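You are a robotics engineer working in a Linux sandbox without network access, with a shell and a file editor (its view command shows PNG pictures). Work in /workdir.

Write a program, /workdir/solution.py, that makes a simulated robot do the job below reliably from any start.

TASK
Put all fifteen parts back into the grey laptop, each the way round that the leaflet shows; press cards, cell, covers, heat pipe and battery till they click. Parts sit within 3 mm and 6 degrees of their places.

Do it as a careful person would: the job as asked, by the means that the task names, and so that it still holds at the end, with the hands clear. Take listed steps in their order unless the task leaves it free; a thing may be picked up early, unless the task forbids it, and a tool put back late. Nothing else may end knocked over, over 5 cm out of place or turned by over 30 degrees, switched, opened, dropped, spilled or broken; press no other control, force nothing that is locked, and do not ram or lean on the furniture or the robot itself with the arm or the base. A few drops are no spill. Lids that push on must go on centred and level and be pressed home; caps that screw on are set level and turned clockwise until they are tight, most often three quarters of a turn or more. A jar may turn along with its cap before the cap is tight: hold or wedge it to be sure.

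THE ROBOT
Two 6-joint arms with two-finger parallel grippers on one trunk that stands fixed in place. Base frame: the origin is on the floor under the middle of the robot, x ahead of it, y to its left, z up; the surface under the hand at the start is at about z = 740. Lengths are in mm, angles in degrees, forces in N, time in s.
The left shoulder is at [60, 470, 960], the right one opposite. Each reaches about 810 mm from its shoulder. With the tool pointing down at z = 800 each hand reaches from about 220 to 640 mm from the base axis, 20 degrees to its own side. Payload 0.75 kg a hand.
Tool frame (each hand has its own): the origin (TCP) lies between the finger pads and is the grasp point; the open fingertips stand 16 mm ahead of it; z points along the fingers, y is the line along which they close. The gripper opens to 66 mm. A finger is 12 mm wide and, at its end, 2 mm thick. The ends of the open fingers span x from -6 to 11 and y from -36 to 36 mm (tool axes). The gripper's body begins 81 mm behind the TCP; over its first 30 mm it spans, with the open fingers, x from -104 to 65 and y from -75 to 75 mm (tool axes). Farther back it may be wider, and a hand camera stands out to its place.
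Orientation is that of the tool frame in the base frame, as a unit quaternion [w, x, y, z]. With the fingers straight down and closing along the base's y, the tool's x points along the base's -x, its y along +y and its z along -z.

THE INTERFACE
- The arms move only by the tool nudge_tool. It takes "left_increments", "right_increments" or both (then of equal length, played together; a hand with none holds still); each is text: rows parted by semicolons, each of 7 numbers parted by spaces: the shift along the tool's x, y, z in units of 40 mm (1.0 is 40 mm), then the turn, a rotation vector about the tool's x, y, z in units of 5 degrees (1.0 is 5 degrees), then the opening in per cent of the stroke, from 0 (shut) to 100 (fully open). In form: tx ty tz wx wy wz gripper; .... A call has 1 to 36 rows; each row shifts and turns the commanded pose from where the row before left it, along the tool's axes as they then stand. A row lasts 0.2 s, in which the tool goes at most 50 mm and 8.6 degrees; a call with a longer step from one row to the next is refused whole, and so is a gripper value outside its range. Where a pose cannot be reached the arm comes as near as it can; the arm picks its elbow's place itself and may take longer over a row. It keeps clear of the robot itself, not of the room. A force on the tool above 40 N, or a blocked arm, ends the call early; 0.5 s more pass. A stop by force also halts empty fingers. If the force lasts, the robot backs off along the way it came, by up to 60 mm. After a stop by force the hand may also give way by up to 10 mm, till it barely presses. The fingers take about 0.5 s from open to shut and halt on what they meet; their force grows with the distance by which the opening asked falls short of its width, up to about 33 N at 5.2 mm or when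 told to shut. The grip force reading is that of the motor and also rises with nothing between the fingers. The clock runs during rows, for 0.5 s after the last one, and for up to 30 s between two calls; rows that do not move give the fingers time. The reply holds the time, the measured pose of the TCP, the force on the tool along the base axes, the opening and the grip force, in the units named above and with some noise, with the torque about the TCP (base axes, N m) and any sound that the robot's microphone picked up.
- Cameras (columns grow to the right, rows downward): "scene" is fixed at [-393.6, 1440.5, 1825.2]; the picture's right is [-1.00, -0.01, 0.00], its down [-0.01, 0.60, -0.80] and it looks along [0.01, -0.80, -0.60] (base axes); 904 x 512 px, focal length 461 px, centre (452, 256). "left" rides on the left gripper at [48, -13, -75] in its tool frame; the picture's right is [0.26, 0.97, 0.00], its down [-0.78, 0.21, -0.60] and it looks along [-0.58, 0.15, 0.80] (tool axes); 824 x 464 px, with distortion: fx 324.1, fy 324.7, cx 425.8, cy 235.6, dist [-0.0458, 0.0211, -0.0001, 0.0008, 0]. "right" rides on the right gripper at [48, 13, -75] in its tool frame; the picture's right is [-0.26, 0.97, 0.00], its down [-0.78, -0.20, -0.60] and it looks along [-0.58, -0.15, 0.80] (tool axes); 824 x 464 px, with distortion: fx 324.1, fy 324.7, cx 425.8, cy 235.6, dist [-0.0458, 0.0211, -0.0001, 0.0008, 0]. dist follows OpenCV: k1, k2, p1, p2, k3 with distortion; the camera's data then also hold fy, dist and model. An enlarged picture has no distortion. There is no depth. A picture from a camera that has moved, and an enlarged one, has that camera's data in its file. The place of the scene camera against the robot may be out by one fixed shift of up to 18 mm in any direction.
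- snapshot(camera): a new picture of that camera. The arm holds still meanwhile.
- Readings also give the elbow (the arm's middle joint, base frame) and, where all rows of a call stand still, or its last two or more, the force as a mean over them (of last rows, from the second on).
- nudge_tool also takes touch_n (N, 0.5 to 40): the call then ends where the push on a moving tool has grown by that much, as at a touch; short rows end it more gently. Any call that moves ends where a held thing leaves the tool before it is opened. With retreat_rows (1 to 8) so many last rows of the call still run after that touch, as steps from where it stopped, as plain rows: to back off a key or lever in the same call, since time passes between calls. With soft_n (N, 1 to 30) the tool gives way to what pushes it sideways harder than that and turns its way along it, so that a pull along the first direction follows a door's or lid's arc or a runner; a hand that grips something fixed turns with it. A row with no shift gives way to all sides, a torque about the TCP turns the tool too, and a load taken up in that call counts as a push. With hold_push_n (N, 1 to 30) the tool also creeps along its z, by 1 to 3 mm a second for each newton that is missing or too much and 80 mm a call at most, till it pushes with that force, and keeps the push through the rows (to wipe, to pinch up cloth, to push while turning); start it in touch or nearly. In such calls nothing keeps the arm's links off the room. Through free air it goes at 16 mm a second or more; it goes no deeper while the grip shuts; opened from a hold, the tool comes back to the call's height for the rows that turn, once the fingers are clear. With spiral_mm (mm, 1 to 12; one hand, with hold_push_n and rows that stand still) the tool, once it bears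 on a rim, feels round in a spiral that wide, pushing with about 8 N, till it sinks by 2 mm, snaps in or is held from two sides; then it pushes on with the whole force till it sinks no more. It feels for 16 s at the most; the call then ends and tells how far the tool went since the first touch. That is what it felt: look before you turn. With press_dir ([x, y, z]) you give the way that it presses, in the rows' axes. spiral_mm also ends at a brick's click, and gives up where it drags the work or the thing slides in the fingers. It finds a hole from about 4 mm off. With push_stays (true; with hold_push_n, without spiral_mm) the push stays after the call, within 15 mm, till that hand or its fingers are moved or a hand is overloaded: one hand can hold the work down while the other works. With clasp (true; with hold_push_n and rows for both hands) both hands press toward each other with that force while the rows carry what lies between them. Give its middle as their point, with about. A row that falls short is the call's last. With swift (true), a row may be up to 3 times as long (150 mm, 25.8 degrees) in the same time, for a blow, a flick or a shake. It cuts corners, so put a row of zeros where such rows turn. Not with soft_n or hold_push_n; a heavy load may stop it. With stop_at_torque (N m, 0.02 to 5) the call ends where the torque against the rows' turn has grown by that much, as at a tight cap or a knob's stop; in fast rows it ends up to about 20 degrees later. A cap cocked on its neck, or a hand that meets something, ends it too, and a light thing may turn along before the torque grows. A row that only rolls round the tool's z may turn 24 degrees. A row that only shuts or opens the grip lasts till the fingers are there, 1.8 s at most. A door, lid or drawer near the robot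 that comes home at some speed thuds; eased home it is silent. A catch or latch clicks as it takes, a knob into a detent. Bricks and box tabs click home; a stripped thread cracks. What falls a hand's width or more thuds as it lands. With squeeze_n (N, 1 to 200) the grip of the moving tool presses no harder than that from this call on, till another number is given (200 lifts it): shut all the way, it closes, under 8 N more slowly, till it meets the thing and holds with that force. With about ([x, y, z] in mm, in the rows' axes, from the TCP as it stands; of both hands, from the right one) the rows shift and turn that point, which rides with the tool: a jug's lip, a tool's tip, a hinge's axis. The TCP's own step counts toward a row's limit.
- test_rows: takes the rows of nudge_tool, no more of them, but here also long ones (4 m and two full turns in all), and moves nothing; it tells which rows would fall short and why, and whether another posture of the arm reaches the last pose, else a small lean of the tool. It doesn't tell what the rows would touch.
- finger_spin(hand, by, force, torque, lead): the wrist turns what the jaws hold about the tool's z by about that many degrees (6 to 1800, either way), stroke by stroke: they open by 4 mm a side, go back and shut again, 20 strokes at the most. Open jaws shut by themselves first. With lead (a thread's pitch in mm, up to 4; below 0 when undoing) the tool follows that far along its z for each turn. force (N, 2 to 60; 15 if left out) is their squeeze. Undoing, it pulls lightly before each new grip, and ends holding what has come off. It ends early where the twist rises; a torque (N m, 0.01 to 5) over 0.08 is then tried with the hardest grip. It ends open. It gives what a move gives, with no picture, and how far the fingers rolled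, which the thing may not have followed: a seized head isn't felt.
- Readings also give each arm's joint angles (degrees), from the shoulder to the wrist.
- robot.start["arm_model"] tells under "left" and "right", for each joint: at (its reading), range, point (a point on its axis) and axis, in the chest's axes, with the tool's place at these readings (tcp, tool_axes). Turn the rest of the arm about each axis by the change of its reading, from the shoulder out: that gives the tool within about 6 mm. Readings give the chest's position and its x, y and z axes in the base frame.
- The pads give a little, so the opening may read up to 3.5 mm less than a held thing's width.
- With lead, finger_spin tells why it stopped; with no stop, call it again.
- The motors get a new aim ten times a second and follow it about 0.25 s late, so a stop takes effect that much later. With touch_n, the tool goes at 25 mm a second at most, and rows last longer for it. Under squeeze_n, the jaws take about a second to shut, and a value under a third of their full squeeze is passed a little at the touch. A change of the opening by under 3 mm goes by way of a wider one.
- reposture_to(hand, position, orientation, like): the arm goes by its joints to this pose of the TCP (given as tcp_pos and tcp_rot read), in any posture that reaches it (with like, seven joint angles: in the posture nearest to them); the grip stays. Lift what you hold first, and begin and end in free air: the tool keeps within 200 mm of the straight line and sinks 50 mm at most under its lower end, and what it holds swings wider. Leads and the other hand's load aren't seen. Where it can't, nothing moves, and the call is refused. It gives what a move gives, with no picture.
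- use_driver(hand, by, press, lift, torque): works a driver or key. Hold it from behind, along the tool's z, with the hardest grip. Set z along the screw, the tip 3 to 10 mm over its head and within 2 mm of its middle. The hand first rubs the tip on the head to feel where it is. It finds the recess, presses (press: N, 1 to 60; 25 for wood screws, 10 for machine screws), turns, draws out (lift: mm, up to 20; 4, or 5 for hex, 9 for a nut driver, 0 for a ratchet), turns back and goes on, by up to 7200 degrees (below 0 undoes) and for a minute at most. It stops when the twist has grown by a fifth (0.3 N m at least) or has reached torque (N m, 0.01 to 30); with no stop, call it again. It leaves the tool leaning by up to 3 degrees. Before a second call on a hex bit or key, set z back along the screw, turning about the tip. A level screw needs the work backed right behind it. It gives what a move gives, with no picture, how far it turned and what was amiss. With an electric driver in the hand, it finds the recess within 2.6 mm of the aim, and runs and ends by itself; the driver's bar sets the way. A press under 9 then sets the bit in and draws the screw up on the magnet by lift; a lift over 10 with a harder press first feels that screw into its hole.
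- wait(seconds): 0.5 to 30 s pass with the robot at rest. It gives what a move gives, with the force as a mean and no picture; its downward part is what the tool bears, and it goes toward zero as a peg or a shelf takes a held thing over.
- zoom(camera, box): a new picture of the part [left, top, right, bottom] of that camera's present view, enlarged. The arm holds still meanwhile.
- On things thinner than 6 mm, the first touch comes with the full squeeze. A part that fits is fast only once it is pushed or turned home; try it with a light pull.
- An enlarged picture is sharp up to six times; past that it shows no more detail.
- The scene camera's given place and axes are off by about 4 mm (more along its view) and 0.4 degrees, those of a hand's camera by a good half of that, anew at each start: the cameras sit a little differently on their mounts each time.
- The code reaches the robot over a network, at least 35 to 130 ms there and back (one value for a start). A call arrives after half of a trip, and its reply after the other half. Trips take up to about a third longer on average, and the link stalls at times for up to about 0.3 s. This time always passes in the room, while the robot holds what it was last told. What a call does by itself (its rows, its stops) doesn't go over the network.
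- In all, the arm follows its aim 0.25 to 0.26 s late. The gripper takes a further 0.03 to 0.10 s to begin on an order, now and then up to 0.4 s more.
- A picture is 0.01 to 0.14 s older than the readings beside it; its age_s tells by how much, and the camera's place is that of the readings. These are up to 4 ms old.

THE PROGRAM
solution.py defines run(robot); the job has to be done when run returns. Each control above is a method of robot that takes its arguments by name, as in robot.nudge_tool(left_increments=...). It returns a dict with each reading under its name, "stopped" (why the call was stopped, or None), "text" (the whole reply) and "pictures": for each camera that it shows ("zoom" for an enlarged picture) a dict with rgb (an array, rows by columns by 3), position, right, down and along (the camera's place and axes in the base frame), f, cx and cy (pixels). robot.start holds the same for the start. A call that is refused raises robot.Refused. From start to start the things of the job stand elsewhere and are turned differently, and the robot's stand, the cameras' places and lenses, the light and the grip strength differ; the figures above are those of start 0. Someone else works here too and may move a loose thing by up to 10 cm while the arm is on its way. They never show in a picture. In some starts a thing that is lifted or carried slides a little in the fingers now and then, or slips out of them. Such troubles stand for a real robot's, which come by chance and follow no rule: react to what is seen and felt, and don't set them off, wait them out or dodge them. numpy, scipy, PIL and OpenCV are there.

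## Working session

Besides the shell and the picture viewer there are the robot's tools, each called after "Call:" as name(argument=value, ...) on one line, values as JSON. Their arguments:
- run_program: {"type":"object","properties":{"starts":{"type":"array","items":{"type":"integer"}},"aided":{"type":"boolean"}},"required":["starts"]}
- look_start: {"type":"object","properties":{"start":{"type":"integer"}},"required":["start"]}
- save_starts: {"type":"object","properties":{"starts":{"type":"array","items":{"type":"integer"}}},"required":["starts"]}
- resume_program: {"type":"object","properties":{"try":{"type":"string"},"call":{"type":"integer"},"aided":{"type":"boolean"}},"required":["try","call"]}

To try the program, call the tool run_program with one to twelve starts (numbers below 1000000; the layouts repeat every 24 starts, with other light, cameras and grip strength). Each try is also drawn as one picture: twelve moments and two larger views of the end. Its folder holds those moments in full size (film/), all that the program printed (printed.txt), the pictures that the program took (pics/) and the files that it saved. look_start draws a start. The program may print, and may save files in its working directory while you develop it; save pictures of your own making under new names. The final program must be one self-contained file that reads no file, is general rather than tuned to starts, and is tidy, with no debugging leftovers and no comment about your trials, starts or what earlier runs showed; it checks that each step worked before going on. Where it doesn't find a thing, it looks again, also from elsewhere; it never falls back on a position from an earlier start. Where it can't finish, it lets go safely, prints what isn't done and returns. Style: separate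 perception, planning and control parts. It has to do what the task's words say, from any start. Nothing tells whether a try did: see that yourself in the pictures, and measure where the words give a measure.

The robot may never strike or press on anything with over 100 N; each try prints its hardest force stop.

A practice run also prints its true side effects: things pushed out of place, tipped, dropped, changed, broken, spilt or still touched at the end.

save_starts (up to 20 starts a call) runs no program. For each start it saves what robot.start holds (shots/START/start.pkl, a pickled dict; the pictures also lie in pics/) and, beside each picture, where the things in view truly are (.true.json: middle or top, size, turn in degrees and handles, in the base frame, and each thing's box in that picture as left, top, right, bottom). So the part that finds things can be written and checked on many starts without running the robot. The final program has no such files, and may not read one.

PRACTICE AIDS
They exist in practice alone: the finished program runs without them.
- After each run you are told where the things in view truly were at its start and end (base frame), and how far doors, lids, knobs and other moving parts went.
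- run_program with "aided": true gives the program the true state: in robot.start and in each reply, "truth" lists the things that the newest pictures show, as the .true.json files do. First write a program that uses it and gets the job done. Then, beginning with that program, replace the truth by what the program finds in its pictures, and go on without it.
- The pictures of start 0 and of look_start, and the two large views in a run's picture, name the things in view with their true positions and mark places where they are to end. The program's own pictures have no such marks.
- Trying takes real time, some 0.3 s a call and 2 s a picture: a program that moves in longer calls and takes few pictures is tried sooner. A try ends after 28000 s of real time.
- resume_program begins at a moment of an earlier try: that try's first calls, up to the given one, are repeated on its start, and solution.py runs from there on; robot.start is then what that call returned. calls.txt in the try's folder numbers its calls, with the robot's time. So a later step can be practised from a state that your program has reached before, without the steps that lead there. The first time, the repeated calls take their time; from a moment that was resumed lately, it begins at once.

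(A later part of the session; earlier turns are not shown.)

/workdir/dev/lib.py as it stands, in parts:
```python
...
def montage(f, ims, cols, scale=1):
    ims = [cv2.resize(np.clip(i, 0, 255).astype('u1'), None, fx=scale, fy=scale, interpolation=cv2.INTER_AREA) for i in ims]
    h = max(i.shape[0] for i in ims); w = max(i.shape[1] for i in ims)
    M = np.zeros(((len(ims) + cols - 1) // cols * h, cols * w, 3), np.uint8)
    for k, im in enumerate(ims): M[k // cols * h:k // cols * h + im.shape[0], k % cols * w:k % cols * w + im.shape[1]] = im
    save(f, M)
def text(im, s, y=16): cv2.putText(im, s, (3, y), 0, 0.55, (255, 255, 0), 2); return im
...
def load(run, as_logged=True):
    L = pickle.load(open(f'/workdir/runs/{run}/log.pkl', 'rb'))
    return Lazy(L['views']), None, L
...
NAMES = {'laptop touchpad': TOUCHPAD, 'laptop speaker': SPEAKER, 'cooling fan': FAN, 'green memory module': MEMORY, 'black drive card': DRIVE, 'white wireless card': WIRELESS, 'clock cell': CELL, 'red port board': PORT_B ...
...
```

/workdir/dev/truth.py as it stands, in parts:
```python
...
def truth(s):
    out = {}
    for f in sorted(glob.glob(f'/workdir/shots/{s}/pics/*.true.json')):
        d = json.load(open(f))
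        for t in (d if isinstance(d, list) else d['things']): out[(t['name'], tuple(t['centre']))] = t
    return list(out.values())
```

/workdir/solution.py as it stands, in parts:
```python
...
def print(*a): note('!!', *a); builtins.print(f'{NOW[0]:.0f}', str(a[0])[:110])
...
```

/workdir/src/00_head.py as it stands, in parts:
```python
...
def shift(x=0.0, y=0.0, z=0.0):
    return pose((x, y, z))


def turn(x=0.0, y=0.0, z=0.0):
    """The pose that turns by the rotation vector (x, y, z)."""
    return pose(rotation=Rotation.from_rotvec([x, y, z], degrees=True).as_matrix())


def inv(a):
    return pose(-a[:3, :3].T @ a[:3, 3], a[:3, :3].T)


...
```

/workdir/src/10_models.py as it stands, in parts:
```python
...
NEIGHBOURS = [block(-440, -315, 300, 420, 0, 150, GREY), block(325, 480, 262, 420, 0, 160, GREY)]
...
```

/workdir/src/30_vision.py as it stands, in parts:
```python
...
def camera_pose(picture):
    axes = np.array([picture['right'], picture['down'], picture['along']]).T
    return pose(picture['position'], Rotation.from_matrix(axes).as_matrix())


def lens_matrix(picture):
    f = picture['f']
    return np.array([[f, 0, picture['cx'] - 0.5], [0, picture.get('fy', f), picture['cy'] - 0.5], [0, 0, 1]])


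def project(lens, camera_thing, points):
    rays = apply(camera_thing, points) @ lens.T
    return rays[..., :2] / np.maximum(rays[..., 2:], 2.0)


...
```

Call:
run_program(starts=[2,3,4,5,6,8,13,14,16,18,22,23])

```text
start 2: the program ran to its end; ended at 864 s after 588 calls; force stops 0; side effects: none; picture: runs/014_start2/film.png
truly, at the start (base frame, mm): laptop touchpad middle [457.0, 340.0, 754.0], turned -91.0 degrees; laptop speaker middle [702.0, 227.0, 745.0], turned -92.0 degrees; laptop speaker middle [511.0, -511.0, 748.0], turned -98.0 degrees; cooling fan middle [432.0, 239.0, 749.0], turned -166.0 degrees; cooling fan middle [672.0, -315.0, 749.0], turned -47.0 degrees; green memory module middle [477.0, -342.0, 754.0], turned -86.0 degrees; green memory module middle [479.0, -446.0, 754.0], turned -90.0 degrees; black drive card middle [537.0, 341.0, 754.0], turned -89.0 degrees; white wireless card middle [600.0, 202.0, 754.0], turned -91.0 degrees; clock cell middle [602.0, 267.0, 754.0], turned -91.0 degrees; red port board middle [635.0, -390.0, 756.0], turned -85.0 degrees; copper heat pipe middle [357.0, -25.0, 754.0], turned -98.0 degrees; blue heat spreader middle [534.0, 228.0, 754.0], turned -93.0 degrees; perforated shield middle [387.0, -489.0, 749.0], turned -114.0 degrees; slim battery middle [339.0, 302.0, 749.0], turned 77.0 degrees; pipe rest middle [363.0, -26.0, 747.0], turned -98.0 degrees
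truly, at the end (base frame, mm): laptop touchpad middle [475.0, -70.0, 751.0], turned -90.0 degrees; laptop speaker middle [473.0, 65.0, 754.0], turned -90.0 degrees; laptop speaker middle [473.0, -206.0, 754.0], turned -90.0 degrees; cooling fan middle [605.0, 63.0, 757.0], turned -103.0 degrees; cooling fan middle [672.0, -315.0, 749.0], turned -47.0 degrees; black drive card middle [529.0, 34.0, 755.0], turned -90.0 degrees; white wireless card middle [529.0, -116.0, 755.0], turned -90.0 degrees; clock cell middle [529.0, -56.0, 755.0], turned 60.0 degrees; red port board middle [535.0, -211.0, 758.0], turned -90.0 degrees; copper heat pipe middle [357.0, -25.0, 754.0], turned -98.0 degrees; blue heat spreader middle [529.0, 38.0, 760.0], turned -90.0 degrees; perforated shield middle [573.0, -70.0, 755.0], turned -90.0 degrees; slim battery middle [475.0, -70.0, 759.0], turned -90.0 degrees; narrow parts board middle [510.0, -393.0, 746.0], turned -88.0 degrees; folded blue t-shirt middle [525.0, 743.0, 769.0], turned -89.0 degrees; folded grey t-shirt middle [521.0, 733.0, 749.0], turned -91.0 degrees
166 touchpad: the touchpad cannot be set down as it is held
179 touchpad: the touchpad cannot be set down as it is held
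182 touchpad: the touchpad cannot be set down as it is held
199 touchpad: the touchpad had to be put back
250 fan: stopped in row 8 (left hand): the held thing left the tool; the commanded pose is now the measured one
271 fan: stopped in row 14 (left hand): the held thing left the tool; the commanded pose is now the measured one
276 fan: the fan is out of reach
278 fan: the fan is out of reach
280 fan: the fan is out of reach
283 fan: the fan is out of reach
286 fan: the fan is out of reach
290 fan: the fan is out of reach
293 fan: the fan is out of reach
296 fan: the fan is out of reach
298 fan: the fan is out of reach
300 fan: the fan is out of reach
302 fan: the fan is out of reach
304 fan: the fan is out of reach
824 fan: the fan is out of reach
828 fan: the fan is out of reach
831 fan: the fan is out of reach
833 fan: the fan is out of reach
836 fan: the fan is out of reach
839 fan: the fan is out of reach
841 fan: the fan is out of reach
844 fan: the fan is out of reach
848 fan: the fan is out of reach
850 fan: the fan is out of reach
853 fan: the fan is out of reach
855 fan: the fan is out of reach
857 fan: the fan is out of reach
860 fan: the fan is out of reach
864 not fitted: fan, fan, heat pipe

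start 3: the program ran to its end; ended at 912 s after 630 calls; force stops 0; side effects: none; picture: runs/014_start3/film.png
truly, at the start (base frame, mm): laptop touchpad middle [415.0, 360.0, 754.0], turned -90.0 degrees; laptop speaker middle [497.0, 477.0, 745.0], turned 63.0 degrees; laptop speaker middle [672.0, -364.0, 745.0], turned 13.0 degrees; cooling fan middle [675.0, 238.0, 744.0], turned -108.0 degrees; cooling fan middle [640.0, -267.0, 747.0], turned 75.0 degrees; green memory module middle [417.0, -263.0, 754.0], turned -88.0 degrees; green memory module middle [417.0, -367.0, 754.0], turned -92.0 degrees; black drive card middle [495.0, 363.0, 754.0], turned -88.0 degrees; white wireless card middle [562.0, 225.0, 754.0], turned -90.0 degrees; clock cell middle [562.0, 290.0, 754.0], turned -90.0 degrees; red port board middle [574.0, -315.0, 756.0], turned -87.0 degrees; copper heat pipe middle [309.0, -13.0, 754.0], turned -98.0 degrees; blue heat spreader middle [495.0, 250.0, 754.0], turned -92.0 degrees; perforated shield middle [344.0, -315.0, 749.0], turned -89.0 degrees; slim battery middle [296.0, 347.0, 749.0], turned -103.0 degrees; pipe rest middle [315.0, -14.0, 747.0], turned -98.0 degrees
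truly, at the end (base frame, mm): laptop touchpad middle [427.0, -24.0, 751.0], turned -89.0 degrees; laptop speaker middle [423.0, 112.0, 754.0], turned 91.0 degrees; cooling fan middle [561.0, 98.0, 753.0], turned -89.0 degrees; cooling fan middle [565.0, -142.0, 753.0], turned -89.0 degrees; black drive card middle [479.0, 80.0, 755.0], turned -89.0 degrees; white wireless card middle [482.0, -70.0, 755.0], turned -89.0 degrees; clock cell middle [481.0, -10.0, 755.0], turned -83.0 degrees; copper heat pipe middle [581.0, -22.0, 755.0], turned -89.0 degrees; blue heat spreader middle [479.0, 84.0, 760.0], turned -89.0 degrees; perforated shield middle [525.0, -23.0, 755.0], turned 91.0 degrees; slim battery middle [427.0, -25.0, 759.0], turned -89.0 degrees; narrow parts board middle [449.0, -315.0, 746.0], turned -90.0 degrees; wide parts board middle [450.0, 305.0, 746.0], turned -90.0 degrees; folded blue t-shirt middle [475.0, 793.0, 769.0], turned -89.0 degrees; folded grey t-shirt middle [471.0, 783.0, 749.0], turned -91.0 degrees; touchpad bracket middle [415.0, -880.0, 756.0], turned -92.0 degrees
295 fan: the laptop is not where it should be
338 fan: the laptop is not where it should be
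912 all fifteen parts are fitted

start 4: the program ran to its end; ended at 1122 s after 755 calls; force stops 0; side effects: none; picture: runs/014_start4/film.png
truly, at the start (base frame, mm): laptop touchpad middle [495.0, 434.0, 754.0], turned -88.0 degrees; laptop speaker middle [745.0, 446.0, 745.0], turned 139.0 degrees; laptop speaker middle [650.0, -430.0, 750.0], turned 73.0 degrees; cooling fan middle [511.0, 285.0, 749.0], turned -25.0 degrees; cooling fan middle [638.0, -326.0, 749.0], turned -176.0 degrees; green memory module middle [577.0, -279.0, 754.0], turned -84.0 degrees; green memory module middle [585.0, -383.0, 754.0], turned -88.0 degrees; black drive card middle [575.0, 440.0, 754.0], turned -86.0 degrees; white wireless card middle [647.0, 305.0, 754.0], turned -88.0 degrees; clock cell middle [645.0, 370.0, 754.0], turned -88.0 degrees; red port board middle [737.0, -319.0, 756.0], turned -83.0 degrees; copper heat pipe middle [407.0, 33.0, 754.0], turned -96.0 degrees; blue heat spreader middle [579.0, 327.0, 754.0], turned -90.0 degrees; perforated shield middle [468.0, -413.0, 749.0], turned 64.0 degrees; slim battery middle [412.0, 375.0, 749.0], turned -88.0 degrees; wide parts board middle [532.0, 380.0, 746.0], turned -88.0 degrees
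truly, at the end (base frame, mm): laptop touchpad middle [524.0, 30.0, 751.0], turned -90.0 degrees; laptop speaker middle [523.0, 166.0, 754.0], turned 90.0 degrees; laptop speaker middle [522.0, -107.0, 754.0], turned 90.0 degrees; cooling fan middle [660.0, 149.0, 753.0], turned -90.0 degrees; cooling fan middle [660.0, -90.0, 753.0], turned -90.0 degrees; green memory module middle [577.0, -279.0, 754.0], turned -84.0 degrees; green memory module middle [623.0, -9.0, 757.0], turned -89.0 degrees; black drive card middle [579.0, 134.0, 755.0], turned -90.0 degrees; white wireless card middle [578.0, -16.0, 755.0], turned -90.0 degrees; clock cell middle [578.0, 44.0, 755.0], turned -82.0 degrees; red port board middle [584.0, -111.0, 758.0], turned -90.0 degrees; copper heat pipe middle [407.0, 33.0, 754.0], turned -96.0 degrees; blue heat spreader middle [579.0, 138.0, 760.0], turned -90.0 degrees; perforated shield middle [468.0, -413.0, 749.0], turned 64.0 degrees; slim battery middle [524.0, 30.0, 759.0], turned -90.0 degrees; wide parts board middle [532.0, 380.0, 746.0], turned -88.0 degrees
398 memory module: the memory module is out of reach
403 memory module: the memory module is out of reach
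408 memory module: the memory module is out of reach
412 memory module: the memory module is out of reach
417 memory module: the memory module is out of reach
421 memory module: the memory module is out of reach
426 memory module: the memory module is out of reach
564 memory module: the memory module cannot be pressed
567 memory module: the memory module is out of reach
570 memory module: the memory module is out of reach
573 memory module: the memory module is out of reach
576 memory module: the memory module is out of reach
955 heat pipe: the heat pipe is out of reach
959 heat pipe: the heat pipe is out of reach
964 heat pipe: the heat pipe is out of reach
969 heat pipe: the heat pipe is out of reach
974 heat pipe: the heat pipe is out of reach
979 heat pipe: the heat pipe is out of reach
982 heat pipe: the heat pipe is out of reach
1025 memory module: the memory module is out of reach
1030 memory module: the memory module is out of reach
1034 memory module: the memory module is out of reach
1038 memory module: the memory module is out of reach
1042 memory module: the memory module is out of reach
1045 memory module: the memory module is out of reach
1050 memory module: the memory module is out of reach
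1054 memory module: the memory module is out of reach
1059 memory module: the memory module is out of reach
1064 memory module: the memory module is out of reach
1068 memory module: the memory module is out of reach
1073 memory module: the memory module is out of reach
1077 memory module: the memory module is out of reach
1081 memory module: the memory module is out of reach
1099 heat pipe: the heat pipe is out of reach
1103 heat pipe: the heat pipe is out of reach
1106 heat pipe: the heat pipe is out of reach
1109 heat pipe: the heat pipe is out of reach
1112 heat pipe: the heat pipe is out of reach
1114 heat pipe: the heat pipe is out of reach
1117 heat pipe: the heat pipe is out of reach
1122 not fitted: memory module, memory module, shield, heat pipe

start 5: the program ran to its end; ended at 848 s after 553 calls; force stops 0; side effects: none; picture: runs/014_start5/film.png
truly, at the start (base frame, mm): laptop touchpad middle [473.0, 364.0, 754.0], turned -90.0 degrees; laptop speaker middle [754.0, 303.0, 745.0], turned -106.0 degrees; laptop speaker middle [558.0, -441.0, 750.0], turned -28.0 degrees; cooling fan middle [472.0, 244.0, 749.0], turned -86.0 degrees; cooling fan middle [584.0, -355.0, 749.0], turned 19.0 degrees; green memory module middle [505.0, -281.0, 754.0], turned -92.0 degrees; green memory module middle [498.0, -385.0, 754.0], turned -96.0 degrees; black drive card middle [553.0, 367.0, 754.0], turned -88.0 degrees; white wireless card middle [619.0, 229.0, 754.0], turned -90.0 degrees; clock cell middle [620.0, 294.0, 754.0], turned -90.0 degrees; red port board middle [658.0, -345.0, 756.0], turned -91.0 degrees; copper heat pipe middle [354.0, 29.0, 754.0], turned -90.0 degrees; blue heat spreader middle [553.0, 254.0,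 754.0], turned -92.0 degrees; perforated shield middle [418.0, -362.0, 749.0], turned -101.0 degrees; slim battery middle [378.0, 365.0, 749.0], turned -95.0 degrees; pipe rest middle [360.0, 29.0, 747.0], turned -90.0 degrees
truly, at the end (base frame, mm): laptop touchpad middle [475.0, -20.0, 751.0], turned -90.0 degrees; laptop speaker middle [473.0, 116.0, 754.0], turned -90.0 degrees; laptop speaker middle [473.0, -156.0, 754.0], turned -90.0 degrees; cooling fan middle [611.0, 100.0, 753.0], turned -90.0 degrees; cooling fan middle [611.0, -140.0, 753.0], turned -90.0 degrees; black drive card middle [529.0, 84.0, 755.0], turned -90.0 degrees; white wireless card middle [529.0, -66.0, 755.0], turned -90.0 degrees; clock cell middle [529.0, -6.0, 755.0], turned -114.0 degrees; red port board middle [535.0, -161.0, 758.0], turned -89.0 degrees; copper heat pipe middle [629.0, -20.0, 756.0], turned -90.0 degrees; blue heat spreader middle [529.0, 88.0, 760.0], turned -90.0 degrees; perforated shield middle [573.0, -20.0, 755.0], turned -90.0 degrees; slim battery middle [475.0, -20.0, 759.0], turned -90.0 degrees; folded blue t-shirt middle [525.0, 793.0, 769.0], turned -89.0 degrees; wide parts board middle [508.0, 309.0, 746.0], turned -90.0 degrees; narrow parts board middle [533.0, -335.0, 746.0], turned -94.0 degrees
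745 heat pipe: the heat pipe cannot be pressed
748 heat pipe: the heat pipe is out of reach
751 heat pipe: the heat pipe is out of reach
754 heat pipe: the heat pipe is out of reach
757 heat pipe: the heat pipe is out of reach
760 heat pipe: the heat pipe is out of reach
763 heat pipe: the heat pipe is out of reach
823 heat pipe: the heat pipe is out of reach
827 heat pipe: the heat pipe is out of reach
830 heat pipe: the heat pipe is out of reach
833 heat pipe: the heat pipe is out of reach
836 heat pipe: the heat pipe is out of reach
839 heat pipe: the heat pipe is out of reach
842 heat pipe: the heat pipe is out of reach
848 not fitted: heat pipe

start 6: the program ran to its end; ended at 902 s after 611 calls; force stops 1, the hardest at 40 N; side effects: none; picture: runs/014_start6/film.png
truly, at the start (base frame, mm): laptop touchpad middle [362.0, 455.0, 754.0], turned -90.0 degrees; laptop speaker middle [628.0, 299.0, 745.0], turned -130.0 degrees; laptop speaker middle [588.0, -140.0, 745.0], turned -41.0 degrees; cooling fan middle [379.0, 299.0, 749.0], turned 101.0 degrees; cooling fan middle [483.0, -179.0, 749.0], turned 105.0 degrees; green memory module middle [344.0, -230.0, 754.0], turned -86.0 degrees; green memory module middle [348.0, -334.0, 754.0], turned -90.0 degrees; black drive card middle [442.0, 457.0, 754.0], turned -88.0 degrees; white wireless card middle [508.0, 319.0, 754.0], turned -90.0 degrees; clock cell middle [509.0, 384.0, 754.0], turned -90.0 degrees; red port board middle [503.0, -275.0, 756.0], turned -85.0 degrees; copper heat pipe middle [263.0, 45.0, 754.0], turned -91.0 degrees; blue heat spreader middle [441.0, 344.0, 754.0], turned -92.0 degrees; perforated shield middle [369.0, -429.0, 747.0], turned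 -16.0 degrees; slim battery middle [255.0, 354.0, 749.0], turned 96.0 degrees; pipe rest middle [269.0, 45.0, 747.0], turned -91.0 degrees
truly, at the end (base frame, mm): laptop touchpad middle [375.0, 80.0, 751.0], turned -90.0 degrees; laptop speaker middle [372.0, 216.0, 754.0], turned -90.0 degrees; laptop speaker middle [373.0, -56.0, 754.0], turned -90.0 degrees; cooling fan middle [510.0, 200.0, 753.0], turned -90.0 degrees; black drive card middle [428.0, 184.0, 755.0], turned -89.0 degrees; white wireless card middle [429.0, 34.0, 755.0], turned -90.0 degrees; clock cell middle [428.0, 94.0, 755.0], turned -50.0 degrees; red port board middle [435.0, -61.0, 758.0], turned -90.0 degrees; copper heat pipe middle [529.0, 81.0, 755.0], turned -89.0 degrees; blue heat spreader middle [428.0, 188.0, 760.0], turned -90.0 degrees; perforated shield middle [473.0, 80.0, 755.0], turned -90.0 degrees; slim battery middle [375.0, 80.0, 759.0], turned -90.0 degrees; wide parts board middle [397.0, 399.0, 746.0], turned -90.0 degrees; touchpad bracket middle [365.0, -780.0, 756.0], turned -92.0 degrees; green touchpad middle [455.0, -780.0, 754.0], turned -87.0 degrees; parts board middle [410.0, -780.0, 746.0], turned -90.0 degrees
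578 drive card: the laptop is not where it should be
606 drive card: the laptop is not where it should be
713 shield: stopped in row 3 (right hand): the force on the tool passed its limit at 40 N (the readings are from a
849 battery: stopped in row 11 (left hand): the held thing left the tool; the commanded pose is now the measured o
902 all fifteen parts are fitted

start 8: the program ran to its end; ended at 687 s after 478 calls; force stops 0; side effects: none; picture: runs/014_start8/film.png
truly, at the start (base frame, mm): laptop touchpad middle [436.0, 409.0, 754.0], turned -88.0 degrees; laptop speaker middle [686.0, 184.0, 745.0], turned -88.0 degrees; laptop speaker middle [401.0, -494.0, 745.0], turned -73.0 degrees; cooling fan middle [312.0, 217.0, 748.0], turned 106.0 degrees; cooling fan middle [475.0, -248.0, 749.0], turned 88.0 degrees; green memory module middle [417.0, -287.0, 754.0], turned -89.0 degrees; green memory module middle [415.0, -391.0, 754.0], turned -93.0 degrees; black drive card middle [516.0, 415.0, 754.0], turned -86.0 degrees; white wireless card middle [588.0, 280.0, 754.0], turned -88.0 degrees; clock cell middle [585.0, 345.0, 754.0], turned -88.0 degrees; red port board middle [573.0, -341.0, 756.0], turned -88.0 degrees; copper heat pipe middle [312.0, -64.0, 754.0], turned -84.0 degrees; blue heat spreader middle [520.0, 303.0, 754.0], turned -90.0 degrees; perforated shield middle [306.0, -311.0, 749.0], turned -114.0 degrees; slim battery middle [330.0, 429.0, 749.0], turned 79.0 degrees; wide parts board middle [473.0, 356.0, 746.0], turned -88.0 degrees
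truly, at the end (base frame, mm): laptop touchpad middle [425.0, -20.0, 751.0], turned -90.0 degrees; laptop speaker middle [422.0, 116.0, 754.0], turned -90.0 degrees; laptop speaker middle [423.0, -156.0, 754.0], turned -90.0 degrees; cooling fan middle [560.0, 100.0, 753.0], turned -90.0 degrees; cooling fan middle [561.0, -140.0, 753.0], turned -90.0 degrees; black drive card middle [479.0, 84.0, 755.0], turned -90.0 degrees; white wireless card middle [479.0, -66.0, 755.0], turned -90.0 degrees; clock cell middle [479.0, -6.0, 755.0], turned -112.0 degrees; red port board middle [485.0, -161.0, 758.0], turned -90.0 degrees; copper heat pipe middle [579.0, -20.0, 755.0], turned -90.0 degrees; blue heat spreader middle [479.0, 88.0, 760.0], turned -90.0 degrees; perforated shield middle [523.0, -20.0, 755.0], turned 90.0 degrees; slim battery middle [425.0, -20.0, 759.0], turned -90.0 degrees; narrow parts board middle [448.0, -339.0, 746.0], turned -91.0 degrees; wide parts board middle [473.0, 356.0, 746.0], turned -88.0 degrees; folded blue t-shirt middle [475.0, 793.0, 769.0], turned -89.0 degrees
687 all fifteen parts are fitted

start 13: the program ran to its end; ended at 1301 s after 829 calls; force stops 0; side effects: none; picture: runs/014_start13/film.png
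truly, at the start (base frame, mm): laptop touchpad middle [453.0, 506.0, 754.0], turned -90.0 degrees; laptop speaker middle [637.0, 632.0, 745.0], turned 19.0 degrees; laptop speaker middle [558.0, -276.0, 750.0], turned 158.0 degrees; cooling fan middle [448.0, 409.0, 749.0], turned 168.0 degrees; cooling fan middle [662.0, -313.0, 749.0], turned -86.0 degrees; green memory module middle [516.0, -140.0, 754.0], turned -92.0 degrees; green memory module middle [508.0, -244.0, 754.0], turned -96.0 degrees; black drive card middle [533.0, 509.0, 754.0], turned -88.0 degrees; white wireless card middle [599.0, 370.0, 754.0], turned -90.0 degrees; clock cell middle [599.0, 435.0, 754.0], turned -90.0 degrees; red port board middle [668.0, -204.0, 756.0], turned -91.0 degrees; copper heat pipe middle [349.0, 117.0, 754.0], turned -93.0 degrees; blue heat spreader middle [532.0, 396.0, 754.0], turned -92.0 degrees; perforated shield middle [435.0, -155.0, 749.0], turned 97.0 degrees; slim battery middle [346.0, 431.0, 749.0], turned 106.0 degrees; pipe rest middle [355.0, 116.0, 747.0], turned -93.0 degrees
truly, at the end (base frame, mm): laptop touchpad middle [475.0, 130.0, 751.0], turned -90.0 degrees; laptop speaker middle [473.0, 266.0, 754.0], turned -90.0 degrees; laptop speaker middle [473.0, -6.0, 754.0], turned 90.0 degrees; cooling fan middle [611.0, 250.0, 753.0], turned -90.0 degrees; cooling fan middle [611.0, 10.0, 753.0], turned -90.0 degrees; black drive card middle [529.0, 234.0, 755.0], turned -91.0 degrees; white wireless card middle [529.0, 84.0, 755.0], turned -90.0 degrees; clock cell middle [529.0, 144.0, 755.0], turned -88.0 degrees; red port board middle [535.0, -11.0, 758.0], turned -89.0 degrees; copper heat pipe middle [629.0, 130.0, 755.0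], turned -90.0 degrees; blue heat spreader middle [529.0, 238.0, 760.0], turned -90.0 degrees; perforated shield middle [573.0, 130.0, 755.0], turned 90.0 degrees; slim battery middle [475.0, 130.0, 759.0], turned -90.0 degrees; wide parts board middle [488.0, 451.0, 746.0], turned -90.0 degrees; touchpad bracket middle [465.0, -730.0, 756.0], turned -92.0 degrees; parts board middle [510.0, -730.0, 746.0], turned -90.0 degrees
294 fan: the fan is out of reach
309 fan: the fan is out of reach
312 fan: the fan is out of reach
316 fan: the fan is out of reach
320 fan: the fan is out of reach
323 fan: the fan is out of reach
326 fan: the fan is out of reach
326 memory module: the memory module is out of reach
333 memory module: the memory module is out of reach
338 memory module: the memory module is out of reach
341 memory module: the memory module is out of reach
344 memory module: the memory module is out of reach
348 memory module: the memory module is out of reach
352 memory module: the memory module is out of reach
394 memory module: the memory module is out of reach
400 memory module: the memory module is out of reach
406 memory module: the memory module is out of reach
411 memory module: the memory module is out of reach
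416 memory module: the memory module is out of reach
421 memory module: the memory module is out of reach
425 memory module: the memory module is out of reach
666 drive card: the laptop is not where it should be
1301 all fifteen parts are fitted

start 14: the program ran to its end; ended at 942 s after 640 calls; force stops 0; side effects: none; picture: runs/014_start14/film.png
truly, at the start (base frame, mm): laptop touchpad middle [465.0, 360.0, 754.0], turned -90.0 degrees; laptop speaker middle [587.0, 471.0, 745.0], turned -85.0 degrees; laptop speaker middle [478.0, -497.0, 748.0], turned -144.0 degrees; cooling fan middle [664.0, 236.0, 749.0], turned 2.0 degrees; cooling fan middle [582.0, -460.0, 749.0], turned 179.0 degrees; green memory module middle [489.0, -314.0, 754.0], turned -91.0 degrees; green memory module middle [484.0, -418.0, 754.0], turned -95.0 degrees; black drive card middle [545.0, 363.0, 754.0], turned -88.0 degrees; clock cell middle [612.0, 290.0, 754.0], turned -90.0 degrees; red port board middle [643.0, -374.0, 756.0], turned -90.0 degrees; copper heat pipe middle [355.0, -36.0, 754.0], turned -95.0 degrees; blue heat spreader middle [545.0, 250.0, 754.0], turned -92.0 degrees; perforated shield middle [364.0, -290.0, 749.0], turned -75.0 degrees; slim battery middle [344.0, 263.0, 749.0], turned -89.0 degrees; pipe rest middle [361.0, -36.0, 747.0], turned -95.0 degrees; wide parts board middle [500.0, 305.0, 746.0], turned -90.0 degrees
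truly, at the end (base frame, mm): laptop touchpad middle [475.0, -20.0, 751.0], turned -90.0 degrees; laptop speaker middle [473.0, 116.0, 754.0], turned 90.0 degrees; laptop speaker middle [472.0, -157.0, 754.0], turned 90.0 degrees; cooling fan middle [610.0, 99.0, 753.0], turned -90.0 degrees; cooling fan middle [611.0, -140.0, 753.0], turned -90.0 degrees; black drive card middle [529.0, 84.0, 755.0], turned -90.0 degrees; white wireless card middle [529.0, -66.0, 755.0], turned -92.0 degrees; clock cell middle [529.0, -6.0, 755.0], turned -113.0 degrees; red port board middle [535.0, -161.0, 758.0], turned -91.0 degrees; copper heat pipe middle [629.0, -20.0, 756.0], turned -90.0 degrees; blue heat spreader middle [529.0, 88.0, 760.0], turned -90.0 degrees; perforated shield middle [573.0, -20.0, 755.0], turned 90.0 degrees; slim battery middle [475.0, -20.0, 759.0], turned -90.0 degrees; narrow parts board middle [518.0, -368.0, 746.0], turned -93.0 degrees; folded blue t-shirt middle [525.0, 793.0, 769.0], turned -89.0 degrees; wide parts board middle [500.0, 305.0, 746.0], turned -90.0 degrees
844 heat pipe: the heat pipe cannot be pressed
847 heat pipe: the heat pipe is out of reach
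850 heat pipe: the heat pipe is out of reach
852 heat pipe: the heat pipe is out of reach
855 heat pipe: the heat pipe is out of reach
858 heat pipe: the heat pipe is out of reach
861 heat pipe: the heat pipe is out of reach
918 heat pipe: the heat pipe is out of reach
921 heat pipe: the heat pipe is out of reach
924 heat pipe: the heat pipe is out of reach
927 heat pipe: the heat pipe is out of reach
930 heat pipe: the heat pipe is out of reach
933 heat pipe: the heat pipe is out of reach
936 heat pipe: the heat pipe is out of reach
942 not fitted: heat pipe

start 16: the program did not end by itself; ended at 245 s after 144 calls; force stops 0; side effects: none; picture: runs/014_start16/film.png
truly, at the start (base frame, mm): laptop touchpad middle [358.0, 402.0, 754.0], turned -88.0 degrees; laptop speaker middle [282.0, 515.0, 745.0], turned -57.0 degrees; laptop speaker middle [213.0, -217.0, 748.0], turned 158.0 degrees; cooling fan middle [696.0, 237.0, 744.0], turned 52.0 degrees; cooling fan middle [610.0, -224.0, 744.0], turned 169.0 degrees; green memory module middle [355.0, -242.0, 754.0], turned -88.0 degrees; green memory module middle [355.0, -346.0, 754.0], turned -92.0 degrees; black drive card middle [438.0, 408.0, 754.0], turned -86.0 degrees; clock cell middle [507.0, 338.0, 754.0], turned -88.0 degrees; red port board middle [512.0, -295.0, 756.0], turned -87.0 degrees; copper heat pipe middle [255.0, 41.0, 754.0], turned -84.0 degrees; blue heat spreader middle [442.0, 295.0, 754.0], turned -90.0 degrees; perforated shield middle [264.0, -390.0, 749.0], turned -82.0 degrees; slim battery middle [275.0, 344.0, 749.0], turned -88.0 degrees; wide parts board middle [395.0, 348.0, 746.0], turned -88.0 degrees; pipe rest middle [261.0, 42.0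, 747.0], turned -84.0 degrees
truly, at the end (base frame, mm): laptop touchpad middle [358.0, 402.0, 754.0], turned -88.0 degrees; laptop speaker middle [373.0, 166.0, 754.0], turned 90.0 degrees; laptop speaker middle [213.0, -217.0, 748.0], turned 158.0 degrees; cooling fan middle [610.0, -224.0, 744.0], turned 169.0 degrees; green memory module middle [355.0, -242.0, 754.0], turned -88.0 degrees; green memory module middle [355.0, -346.0, 754.0], turned -92.0 degrees; black drive card middle [438.0, 408.0, 754.0], turned -86.0 degrees; white wireless card middle [510.0, 273.0, 754.0], turned -88.0 degrees; clock cell middle [507.0, 338.0, 754.0], turned -88.0 degrees; red port board middle [512.0, -295.0, 756.0], turned -87.0 degrees; copper heat pipe middle [255.0, 41.0, 754.0], turned -84.0 degrees; blue heat spreader middle [442.0, 295.0, 754.0], turned -90.0 degrees; perforated shield middle [264.0, -390.0, 749.0], turned -82.0 degrees; slim battery middle [275.0, 344.0, 749.0], turned -88.0 degrees; wide parts board middle [395.0, 348.0, 746.0], turned -88.0 degrees; folded blue t-shirt middle [425.0, 843.0, 769.0], turned -89.0 degrees
211 speaker: the fingers missed the speaker

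start 18: the program ran to its end; ended at 815 s after 574 calls; force stops 0; side effects: none; picture: runs/014_start18/film.png
truly, at the start (base frame, mm): laptop touchpad middle [367.0, 467.0, 754.0], turned -96.0 degrees; laptop speaker middle [529.0, 491.0, 750.0], turned 113.0 degrees; laptop speaker middle [498.0, -182.0, 750.0], turned 63.0 degrees; cooling fan middle [565.0, 311.0, 748.0], turned -84.0 degrees; cooling fan middle [713.0, -190.0, 744.0], turned 92.0 degrees; green memory module middle [348.0, -200.0, 754.0], turned -89.0 degrees; green memory module middle [346.0, -304.0, 754.0], turned -93.0 degrees; black drive card middle [447.0, 462.0, 754.0], turned -94.0 degrees; white wireless card middle [499.0, 317.0, 754.0], turned -96.0 degrees; clock cell middle [506.0, 382.0, 754.0], turned -96.0 degrees; red port board middle [504.0, -256.0, 756.0], turned -88.0 degrees; copper heat pipe middle [263.0, 98.0, 754.0], turned -92.0 degrees; blue heat spreader middle [435.0, 349.0, 754.0], turned -98.0 degrees; perforated shield middle [276.0, -375.0, 748.0], turned -85.0 degrees; slim battery middle [277.0, 421.0, 749.0], turned -96.0 degrees; pipe rest middle [269.0, 97.0, 747.0], turned -92.0 degrees
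truly, at the end (base frame, mm): laptop touchpad middle [375.0, 80.0, 751.0], turned -90.0 degrees; laptop speaker middle [373.0, 217.0, 754.0], turned -90.0 degrees; cooling fan middle [511.0, 200.0, 753.0], turned -90.0 degrees; cooling fan middle [713.0, -190.0, 744.0], turned 92.0 degrees; black drive card middle [429.0, 184.0, 755.0], turned -90.0 degrees; white wireless card middle [429.0, 34.0, 755.0], turned -90.0 degrees; clock cell middle [429.0, 94.0, 755.0], turned -29.0 degrees; red port board middle [435.0, -61.0, 758.0], turned -90.0 degrees; copper heat pipe middle [263.0, 98.0, 754.0], turned -92.0 degrees; blue heat spreader middle [429.0, 188.0, 760.0], turned -90.0 degrees; perforated shield middle [473.0, 80.0, 755.0], turned 90.0 degrees; slim battery middle [375.0, 80.0, 759.0], turned -90.0 degrees; wide parts board middle [396.0, 408.0, 746.0], turned -96.0 degrees; green touchpad middle [455.0, -780.0, 754.0], turned -87.0 degrees; touchpad bracket middle [365.0, -780.0, 756.0], turned -92.0 degrees; parts board middle [410.0, -780.0, 746.0], turned -90.0 degrees
227 fan: the fingers missed the fan
268 fan: the fan is out of reach
281 fan: the fan is out of reach
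285 fan: the fan is out of reach
287 fan: the fan is out of reach
290 fan: the fan is out of reach
293 fan: the fan is out of reach
296 fan: the fan is out of reach
790 fan: the fan is out of reach
793 fan: the fan is out of reach
797 fan: the fan is out of reach
800 fan: the fan is out of reach
803 fan: the fan is out of reach
806 fan: the fan is out of reach
810 fan: the fan is out of reach
815 not fitted: fan, heat pipe

start 22: the program ran to its end; ended at 1038 s after 729 calls; force stops 0; side effects: none; picture: runs/014_start22/film.png
truly, at the start (base frame, mm): laptop touchpad middle [365.0, 360.0, 754.0], turned -90.0 degrees; laptop speaker middle [590.0, 272.0, 745.0], turned 1.0 degrees; cooling fan middle [365.0, 240.0, 749.0], turned -86.0 degrees; cooling fan middle [679.0, -372.0, 744.0], turned 172.0 degrees; green memory module middle [357.0, -304.0, 754.0], turned -85.0 degrees; green memory module middle [363.0, -408.0, 754.0], turned -89.0 degrees; black drive card middle [445.0, 363.0, 754.0], turned -88.0 degrees; white wireless card middle [512.0, 225.0, 754.0], turned -90.0 degrees; clock cell middle [512.0, 290.0, 754.0], turned -90.0 degrees; red port board middle [517.0, -347.0, 756.0], turned -84.0 degrees; copper heat pipe middle [256.0, -58.0, 754.0], turned -88.0 degrees; blue heat spreader middle [445.0, 250.0, 754.0], turned -92.0 degrees; perforated shield middle [253.0, -438.0, 749.0], turned 64.0 degrees; slim battery middle [230.0, 296.0, 748.0], turned -96.0 degrees; pipe rest middle [262.0, -58.0, 747.0], turned -88.0 degrees; wide parts board middle [400.0, 305.0, 746.0], turned -90.0 degrees
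truly, at the end (base frame, mm): laptop touchpad middle [374.0, -20.0, 751.0], turned -90.0 degrees; laptop speaker middle [373.0, 116.0, 754.0], turned 90.0 degrees; cooling fan middle [511.0, 99.0, 753.0], turned -91.0 degrees; cooling fan middle [679.0, -372.0, 744.0], turned 172.0 degrees; black drive card middle [428.0, 83.0, 755.0], turned -90.0 degrees; white wireless card middle [427.0, -67.0, 755.0], turned -90.0 degrees; clock cell middle [428.0, -7.0, 755.0], turned -60.0 degrees; red port board middle [433.0, -162.0, 758.0], turned -90.0 degrees; copper heat pipe middle [256.0, -58.0, 754.0], turned -88.0 degrees; blue heat spreader middle [428.0, 87.0, 760.0], turned -90.0 degrees; perforated shield middle [472.0, -21.0, 755.0], turned -90.0 degrees; slim battery middle [230.0, 296.0, 748.0], turned -96.0 degrees; narrow parts board middle [392.0, -354.0, 746.0], turned -87.0 degrees; wide parts board middle [400.0, 305.0, 746.0], turned -90.0 degrees; folded blue t-shirt middle [425.0, 793.0, 769.0], turned -89.0 degrees; folded grey t-shirt middle [421.0, 783.0, 749.0], turned -91.0 degrees
310 speaker: stopped in row 16 (right hand): the held thing left the tool; the commanded pose is now the measured 
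420 fan: the fan is out of reach
430 fan: the fan is out of reach
434 fan: the fan is out of reach
438 fan: the fan is out of reach
442 fan: the fan is out of reach
446 fan: the fan is out of reach
449 fan: the fan is out of reach
754 shield: stopped in row 4 (right hand): the held thing left the tool; the commanded pose is now the measured on
792 shield: stopped in row 31 (right hand): the held thing left the tool; the commanded pose is now the measured o
946 no battery is in sight
946 fan: the fan is out of reach
951 fan: the fan is out of reach
954 fan: the fan is out of reach
958 fan: the fan is out of reach
962 fan: the fan is out of reach
965 fan: the fan is out of reach
968 fan: the fan is out of reach
1035 no battery is in sight
1038 not fitted: fan, heat pipe, battery

start 23: the program ran to its end; ended at 1084 s after 777 calls; force stops 0; side effects: none; picture: runs/014_start23/film.png
truly, at the start (base frame, mm): laptop touchpad middle [469.0, 406.0, 754.0], turned -89.0 degrees; laptop speaker middle [764.0, 440.0, 745.0], turned -12.0 degrees; laptop speaker middle [350.0, -207.0, 750.0], turned 94.0 degrees; cooling fan middle [432.0, 281.0, 749.0], turned -93.0 degrees; cooling fan middle [753.0, -311.0, 744.0], turned -29.0 degrees; green memory module middle [459.0, -224.0, 754.0], turned -86.0 degrees; green memory module middle [462.0, -328.0, 754.0], turned -90.0 degrees; black drive card middle [549.0, 410.0, 754.0], turned -87.0 degrees; white wireless card middle [618.0, 272.0, 754.0], turned -89.0 degrees; clock cell middle [617.0, 337.0, 754.0], turned -89.0 degrees; red port board middle [617.0, -271.0, 756.0], turned -85.0 degrees; copper heat pipe middle [366.0, 33.0, 754.0], turned -89.0 degrees; blue heat spreader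 middle [550.0, 297.0, 754.0], turned -91.0 degrees; perforated shield middle [363.0, -354.0, 749.0], turned -42.0 degrees; slim battery middle [336.0, 394.0, 749.0], turned -85.0 degrees; pipe rest middle [372.0, 33.0, 747.0], turned -89.0 degrees
truly, at the end (base frame, mm): laptop touchpad middle [477.0, 29.0, 751.0], turned -90.0 degrees; laptop speaker middle [474.0, 165.0, 754.0], turned -90.0 degrees; laptop speaker middle [476.0, -108.0, 754.0], turned -90.0 degrees; cooling fan middle [613.0, 149.0, 753.0], turned -90.0 degrees; cooling fan middle [753.0, -311.0, 744.0], turned -29.0 degrees; black drive card middle [530.0, 133.0, 755.0], turned -90.0 degrees; white wireless card middle [531.0, -17.0, 755.0], turned -90.0 degrees; clock cell middle [531.0, 43.0, 755.0], turned -112.0 degrees; red port board middle [537.0, -112.0, 758.0], turned -90.0 degrees; copper heat pipe middle [366.0, 33.0, 754.0], turned -89.0 degrees; blue heat spreader middle [530.0, 137.0, 760.0], turned -90.0 degrees; perforated shield middle [575.0, 29.0, 755.0], turned -90.0 degrees; slim battery middle [477.0, 28.0, 759.0], turned -90.0 degrees; wide parts board middle [505.0, 351.0, 746.0], turned -89.0 degrees; narrow parts board middle [492.0, -275.0, 746.0], turned -88.0 degrees; touchpad bracket middle [465.0, -830.0, 756.0], turned -92.0 degrees
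49 speaker: the speaker is out of reach
323 fan: the fan is out of reach
338 fan: the fan is out of reach
341 fan: the fan is out of reach
344 fan: the fan is out of reach
346 fan: the fan is out of reach
349 fan: the fan is out of reach
352 fan: the fan is out of reach
365 memory module: the memory module cannot be set down as it is held
378 memory module: the memory module cannot be set down as it is held
382 memory module: the memory module cannot be set down as it is held
400 memory module: the memory module had to be put back
403 memory module: the memory module is out of reach
409 memory module: the memory module is out of reach
415 memory module: the memory module is out of reach
420 memory module: the memory module is out of reach
425 memory module: the memory module is out of reach
430 memory module: the memory module is out of reach
538 memory module: stopped in row 4 (right hand): the held thing left the tool; the commanded pose is now the meas
651 wireless card: stopped in row 1 (left hand): the held thing left the tool; the commanded pose is now the measu
881 fan: the fan is out of reach
889 fan: the fan is out of reach
892 fan: the fan is out of reach
896 fan: the fan is out of reach
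898 fan: the fan is out of reach
901 fan: the fan is out of reach
904 fan: the fan is out of reach
1084 not fitted: fan, heat pipe
```

```bash
cd /workdir; ls -la runs/014_start16 runs/014_start8; tail -20 runs/014_start16/notes.txt | cut -c1-200; tail -5 runs/014_start16/printed.txt; tail -5 runs/014_start16/calls.txt | cut -c1-200; du -sh runs; df -h /workdir | tail -1
```

```text
runs/014_start16:
total 1488
drwxr-xr-x  4 agent agent    4096 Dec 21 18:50 .
drwxr-xr-x 32 agent agent    4096 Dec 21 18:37 ..
-rw-r--r--  1 agent agent    2879 Jan  1  1970 calls.txt
drwxr-xr-x  2 agent agent    4096 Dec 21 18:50 film
-rw-r--r--  1 agent agent 1399904 Jan  1  1970 film.png
-rw-r--r--  1 agent agent    5887 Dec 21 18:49 notes.txt
drwxr-xr-x  2 agent agent    4096 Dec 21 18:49 pics
-rw-r--r--  1 agent agent      44 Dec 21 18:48 printed.txt
-rw-r--r--  1 agent agent   89058 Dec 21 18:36 solution.py

runs/014_start8:
total 14972
drwxr-xr-x  4 agent agent     4096 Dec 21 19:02 .
drwxr-xr-x 32 agent agent     4096 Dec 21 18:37 ..
-rw-r--r--  1 agent agent    10007 Jan  1  1970 calls.txt
drwxr-xr-x  2 agent agent     4096 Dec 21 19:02 film
-rw-r--r--  1 agent agent  1404835 Jan  1  1970 film.png
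-rw-r--r--  1 agent agent 13752460 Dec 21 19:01 log.pkl
-rw-r--r--  1 agent agent    36528 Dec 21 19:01 notes.txt
drwxr-xr-x  2 agent agent    12288 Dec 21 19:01 pics
-rw-r--r--  1 agent agent       33 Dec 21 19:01 printed.txt
-rw-r--r--  1 agent agent    89058 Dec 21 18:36 solution.py
 185.3 #110     laptop 36 0.91 471 [-0.2  -0.37  0.02] [-0.01  0.39 -0.  ] z 750.1
 185.3 #110     off [0.32 1.26 3.08] [ 1.57  5.19 -0.34]
 185.3 #110   landed [0.32 1.26 3.08] [ 1.57  5.19 -0.34] 
 188.3 #113     sight 37 0.93 323 [ 0.86  0.52 -0.11] [ 0.32 -0.08  0.44] at [375.7 163.3 748.6] tilt 0.4
 188.3 #113     laptop 37 0.89 714 [0.05 0.24 0.01] [-0.16  0.19  0.  ] z 750.1
 188.3 #113   LIES speaker [-0.25  0.73  0.16] [0.47 0.12 0.47] 
 188.3 #113 == done 0
 188.3 #113 == bay 1 speaker state 1
 188.3 #113 PICK speaker [ 211. -216.  742.] right cost 1.4 pitch 0 spin 0 width 24 at [0. 0. 4.]
 201.8 #117     sight 38 0.85 303 [-0.88  0.14 -1.46] [ 2.55 -9.06  0.13] at [ 210.3 -216.1  740.2] tilt 9.4
 202.7 #119     sight 39 0.83 323 [ 0.33 -0.22  0.36] [ 0.14 -0.27 -0.09] at [ 210.7 -216.4  740.6] tilt 9.7
 205.9 #123     creep 4 [-18.7  -3.6 -34.2  -2.9  -8.3  -0.5] -> [-17.1  -3.2 -33.3  -2.7  -8.2  -0.5] 19.6
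 206.7 #125     sight 40 0.83 318 [0.18 0.5  1.06] [ 0.83  0.54 -0.13] at [ 210.9 -215.9  741.7] tilt 9.5
 209.1 #128     creep 3 [-17.6  -2.3 -43.1  -1.9  -8.2  -0.7] -> [-16.5  -2.1 -42.7  -1.6  -8.1  -0.7] 87.0
 210.6 #129 !! speaker: the fingers missed the speaker
 214.2 #132   discover [41] 2 [] missing ['speaker', 'fan']
 217.0 #134   discover [42] 2 [] missing ['speaker', 'fan']
 220.9 #136   discover [43] 2 [] missing ['speaker', 'fan']
 226.3 #138   discover [44] 2 [] missing ['speaker', 'fan']
 236.5 #141   discover [45] 2 [] missing ['speaker', 'fan']
211 speaker: the fingers missed the speaker
140 236.5 s nudge_tool
141 236.5 s zoom
142 241.1 s nudge_tool
143 245.3 s nudge_tool
144 245.3 s zoom
2.1G	runs
/dev/vda        252G  3.9G   78G   5% /
```

```bash
cd /workdir && export OMP_NUM_THREADS=1; cat dev/truth.py; ls runs/014_start16/pics | tail -4; python - <<'EOF'
exec(open('/workdir/dev/lib.py').read())
import collections
c = collections.Counter(t['name'] for s in range(24) for t in truth(s)); print(c)
for s in (4, 18, 22): 
    for t in truth(s):
        if t['name'] not in NAMES: print(s, t)
EOF
dmesg 2>/dev/null | tail -3; cat /sys/fs/cgroup/memory.max /sys/fs/cgroup/memory.peak /sys/fs/cgroup/memory.events 2>/dev/null; for d in runs/014*; do echo $d $(stat -c %y $d/solution.py | cut -c12-19) $(stat -c %y $d/notes.txt | cut -c12-19) $(tail -1 $d/notes.txt | cut -c1-50); done
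```

```text
import json, glob, numpy as np
def truth(s):
    out = {}
    for f in sorted(glob.glob(f'/workdir/shots/{s}/pics/*.true.json')):
        d = json.load(open(f))
        for t in (d if isinstance(d, list) else d['things']): out[(t['name'], tuple(t['centre']))] = t
    return list(out.values())
167_zoom.json
167_zoom.png
170_zoom.json
170_zoom.png
Counter({'cooling fan': 48, 'green memory module': 48, 'laptop speaker': 47, 'laptop touchpad': 24, 'black drive card': 24, 'clock cell': 24, 'red port board': 24, 'copper heat pipe': 24, 'blue heat spreader': 24, 'perforated shield': 24, 'slim battery': 24, 'white wireless card': 22, 'pipe rest': 15, 'wide parts board': 11, 'touchpad bracket': 1})
4 {'name': 'wide parts board', 'centre': [532.0, 380.0, 746.0], 'size': [236.0, 320.0, 12.0], 'yaw': -88.0, 'tilt': 0, 'foot_top_z': [740.0, 752.0], 'box': [180, 306, 292, 406]}
18 {'name': 'pipe rest', 'centre': [269.0, 97.0, 747.0], 'size': [190.0, 56.0, 15.0], 'yaw': -92.0, 'tilt': 0, 'foot_top_z': [740.0, 755.0], 'box': [224, 265, 248, 298]}
22 {'name': 'pipe rest', 'centre': [262.0, -58.0, 747.0], 'size': [190.0, 56.0, 15.0], 'yaw': -88.0, 'tilt': 0, 'foot_top_z': [740.0, 755.0], 'box': [291, 228, 313, 267]}
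22 {'name': 'wide parts board', 'centre': [400.0, 305.0, 746.0], 'size': [236.0, 320.0, 12.0], 'yaw': -90.0, 'tilt': 0, 'foot_top_z': [740.0, 752.0], 'box': [174, 298, 315, 389]}
runs/014_start13 18:36:14 19:17:17 1301.4 #829 cpu 269 views 231
runs/014_start14 18:36:52 19:08:37 942.2 #640 cpu 177 views 182
runs/014_start16 18:36:15 18:49:16 236.5 #141 discover [45] 2 [] missing ['speaker
runs/014_start18 18:36:14 19:05:06 814.9 #574 cpu 178 views 165
runs/014_start2 18:37:34 19:06:55 864.3 #588 cpu 176 views 176
runs/014_start22 18:36:15 19:11:39 1037.7 #729 cpu 247 views 211
runs/014_start23 18:37:35 19:12:59 1083.8 #777 cpu 227 views 214
runs/014_start3 18:36:54 19:07:40 912.3 #630 cpu 156 views 168
runs/014_start4 18:36:54 19:13:20 1122.4 #755 cpu 253 views 220
runs/014_start5 18:37:35 19:05:58 847.6 #553 cpu 163 views 164
runs/014_start6 18:37:33 19:07:52 901.6 #611 cpu 164 views 172
runs/014_start8 18:36:52 19:01:43 687.1 #478 cpu 140 views 139
```

View /workdir/runs/014_start22/film.png

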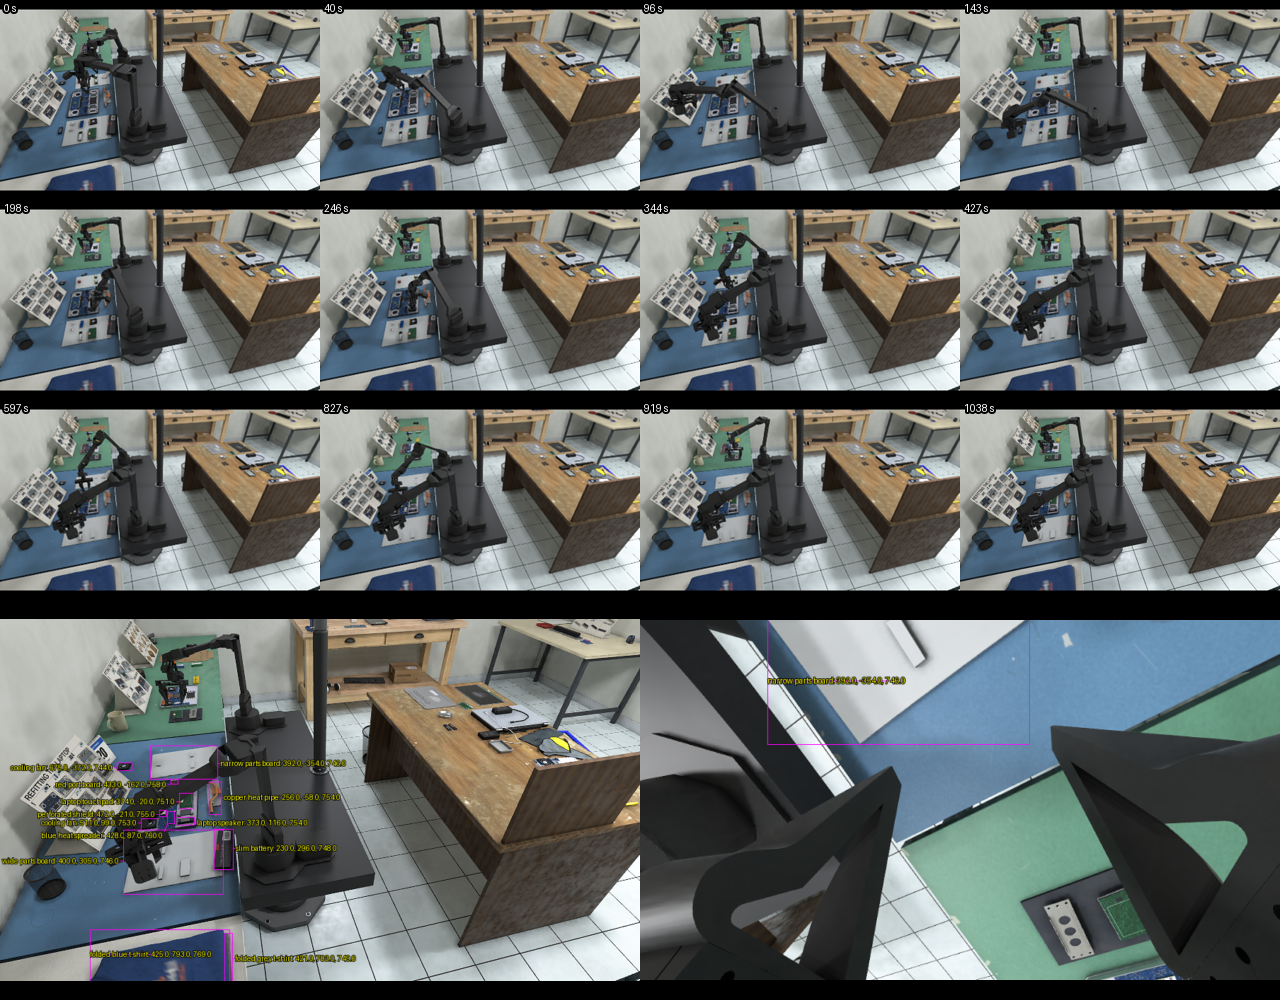

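```bash
cd /workdir && export OMP_NUM_THREADS=1; cat > /tmp/o.py <<'EOF'
exec(open('/workdir/dev/lib.py').read())
laps=pickle.load(open('dev/laps.pkl','rb')); ims=[]
for s in range(24):
    p = pickle.load(open(f'shots/{s}/start.pkl','rb'))['pictures']['scene']; im = np.ascontiguousarray(p['rgb']).copy(); K = lens_matrix(p); C = inv(camera_pose(p))
    L=shift(round((laps[s][0,3]-497)/50)*50+497,round((laps[s][1,3]-30)/50)*50+30,740)@turn(z=-90)
    c = project(K, C @ L, [0, 200, 0]); z = 2
    big = cv2.resize(im, None, fx=z, fy=z, interpolation=cv2.INTER_CUBIC)
    for b in NEIGHBOURS: cv2.polylines(big, [((project(K, C @ L, np.c_[b.outline, np.zeros(4)]) + .5) * z).astype(np.int32)], True, (255, 0, 255), 1)
    x0, y0 = int(max(c[0] * z - 170, 0)), int(c[1] * z - 190)
    ims.append(text(big[y0:y0 + 400, x0:x0 + 280].copy(), f'{s} {L[0,3]:.0f},{L[1,3]:.0f}'))
montage('/tmp/a.png', ims, 6)
EOF
python /tmp/o.py
```

```text
(no output)
```

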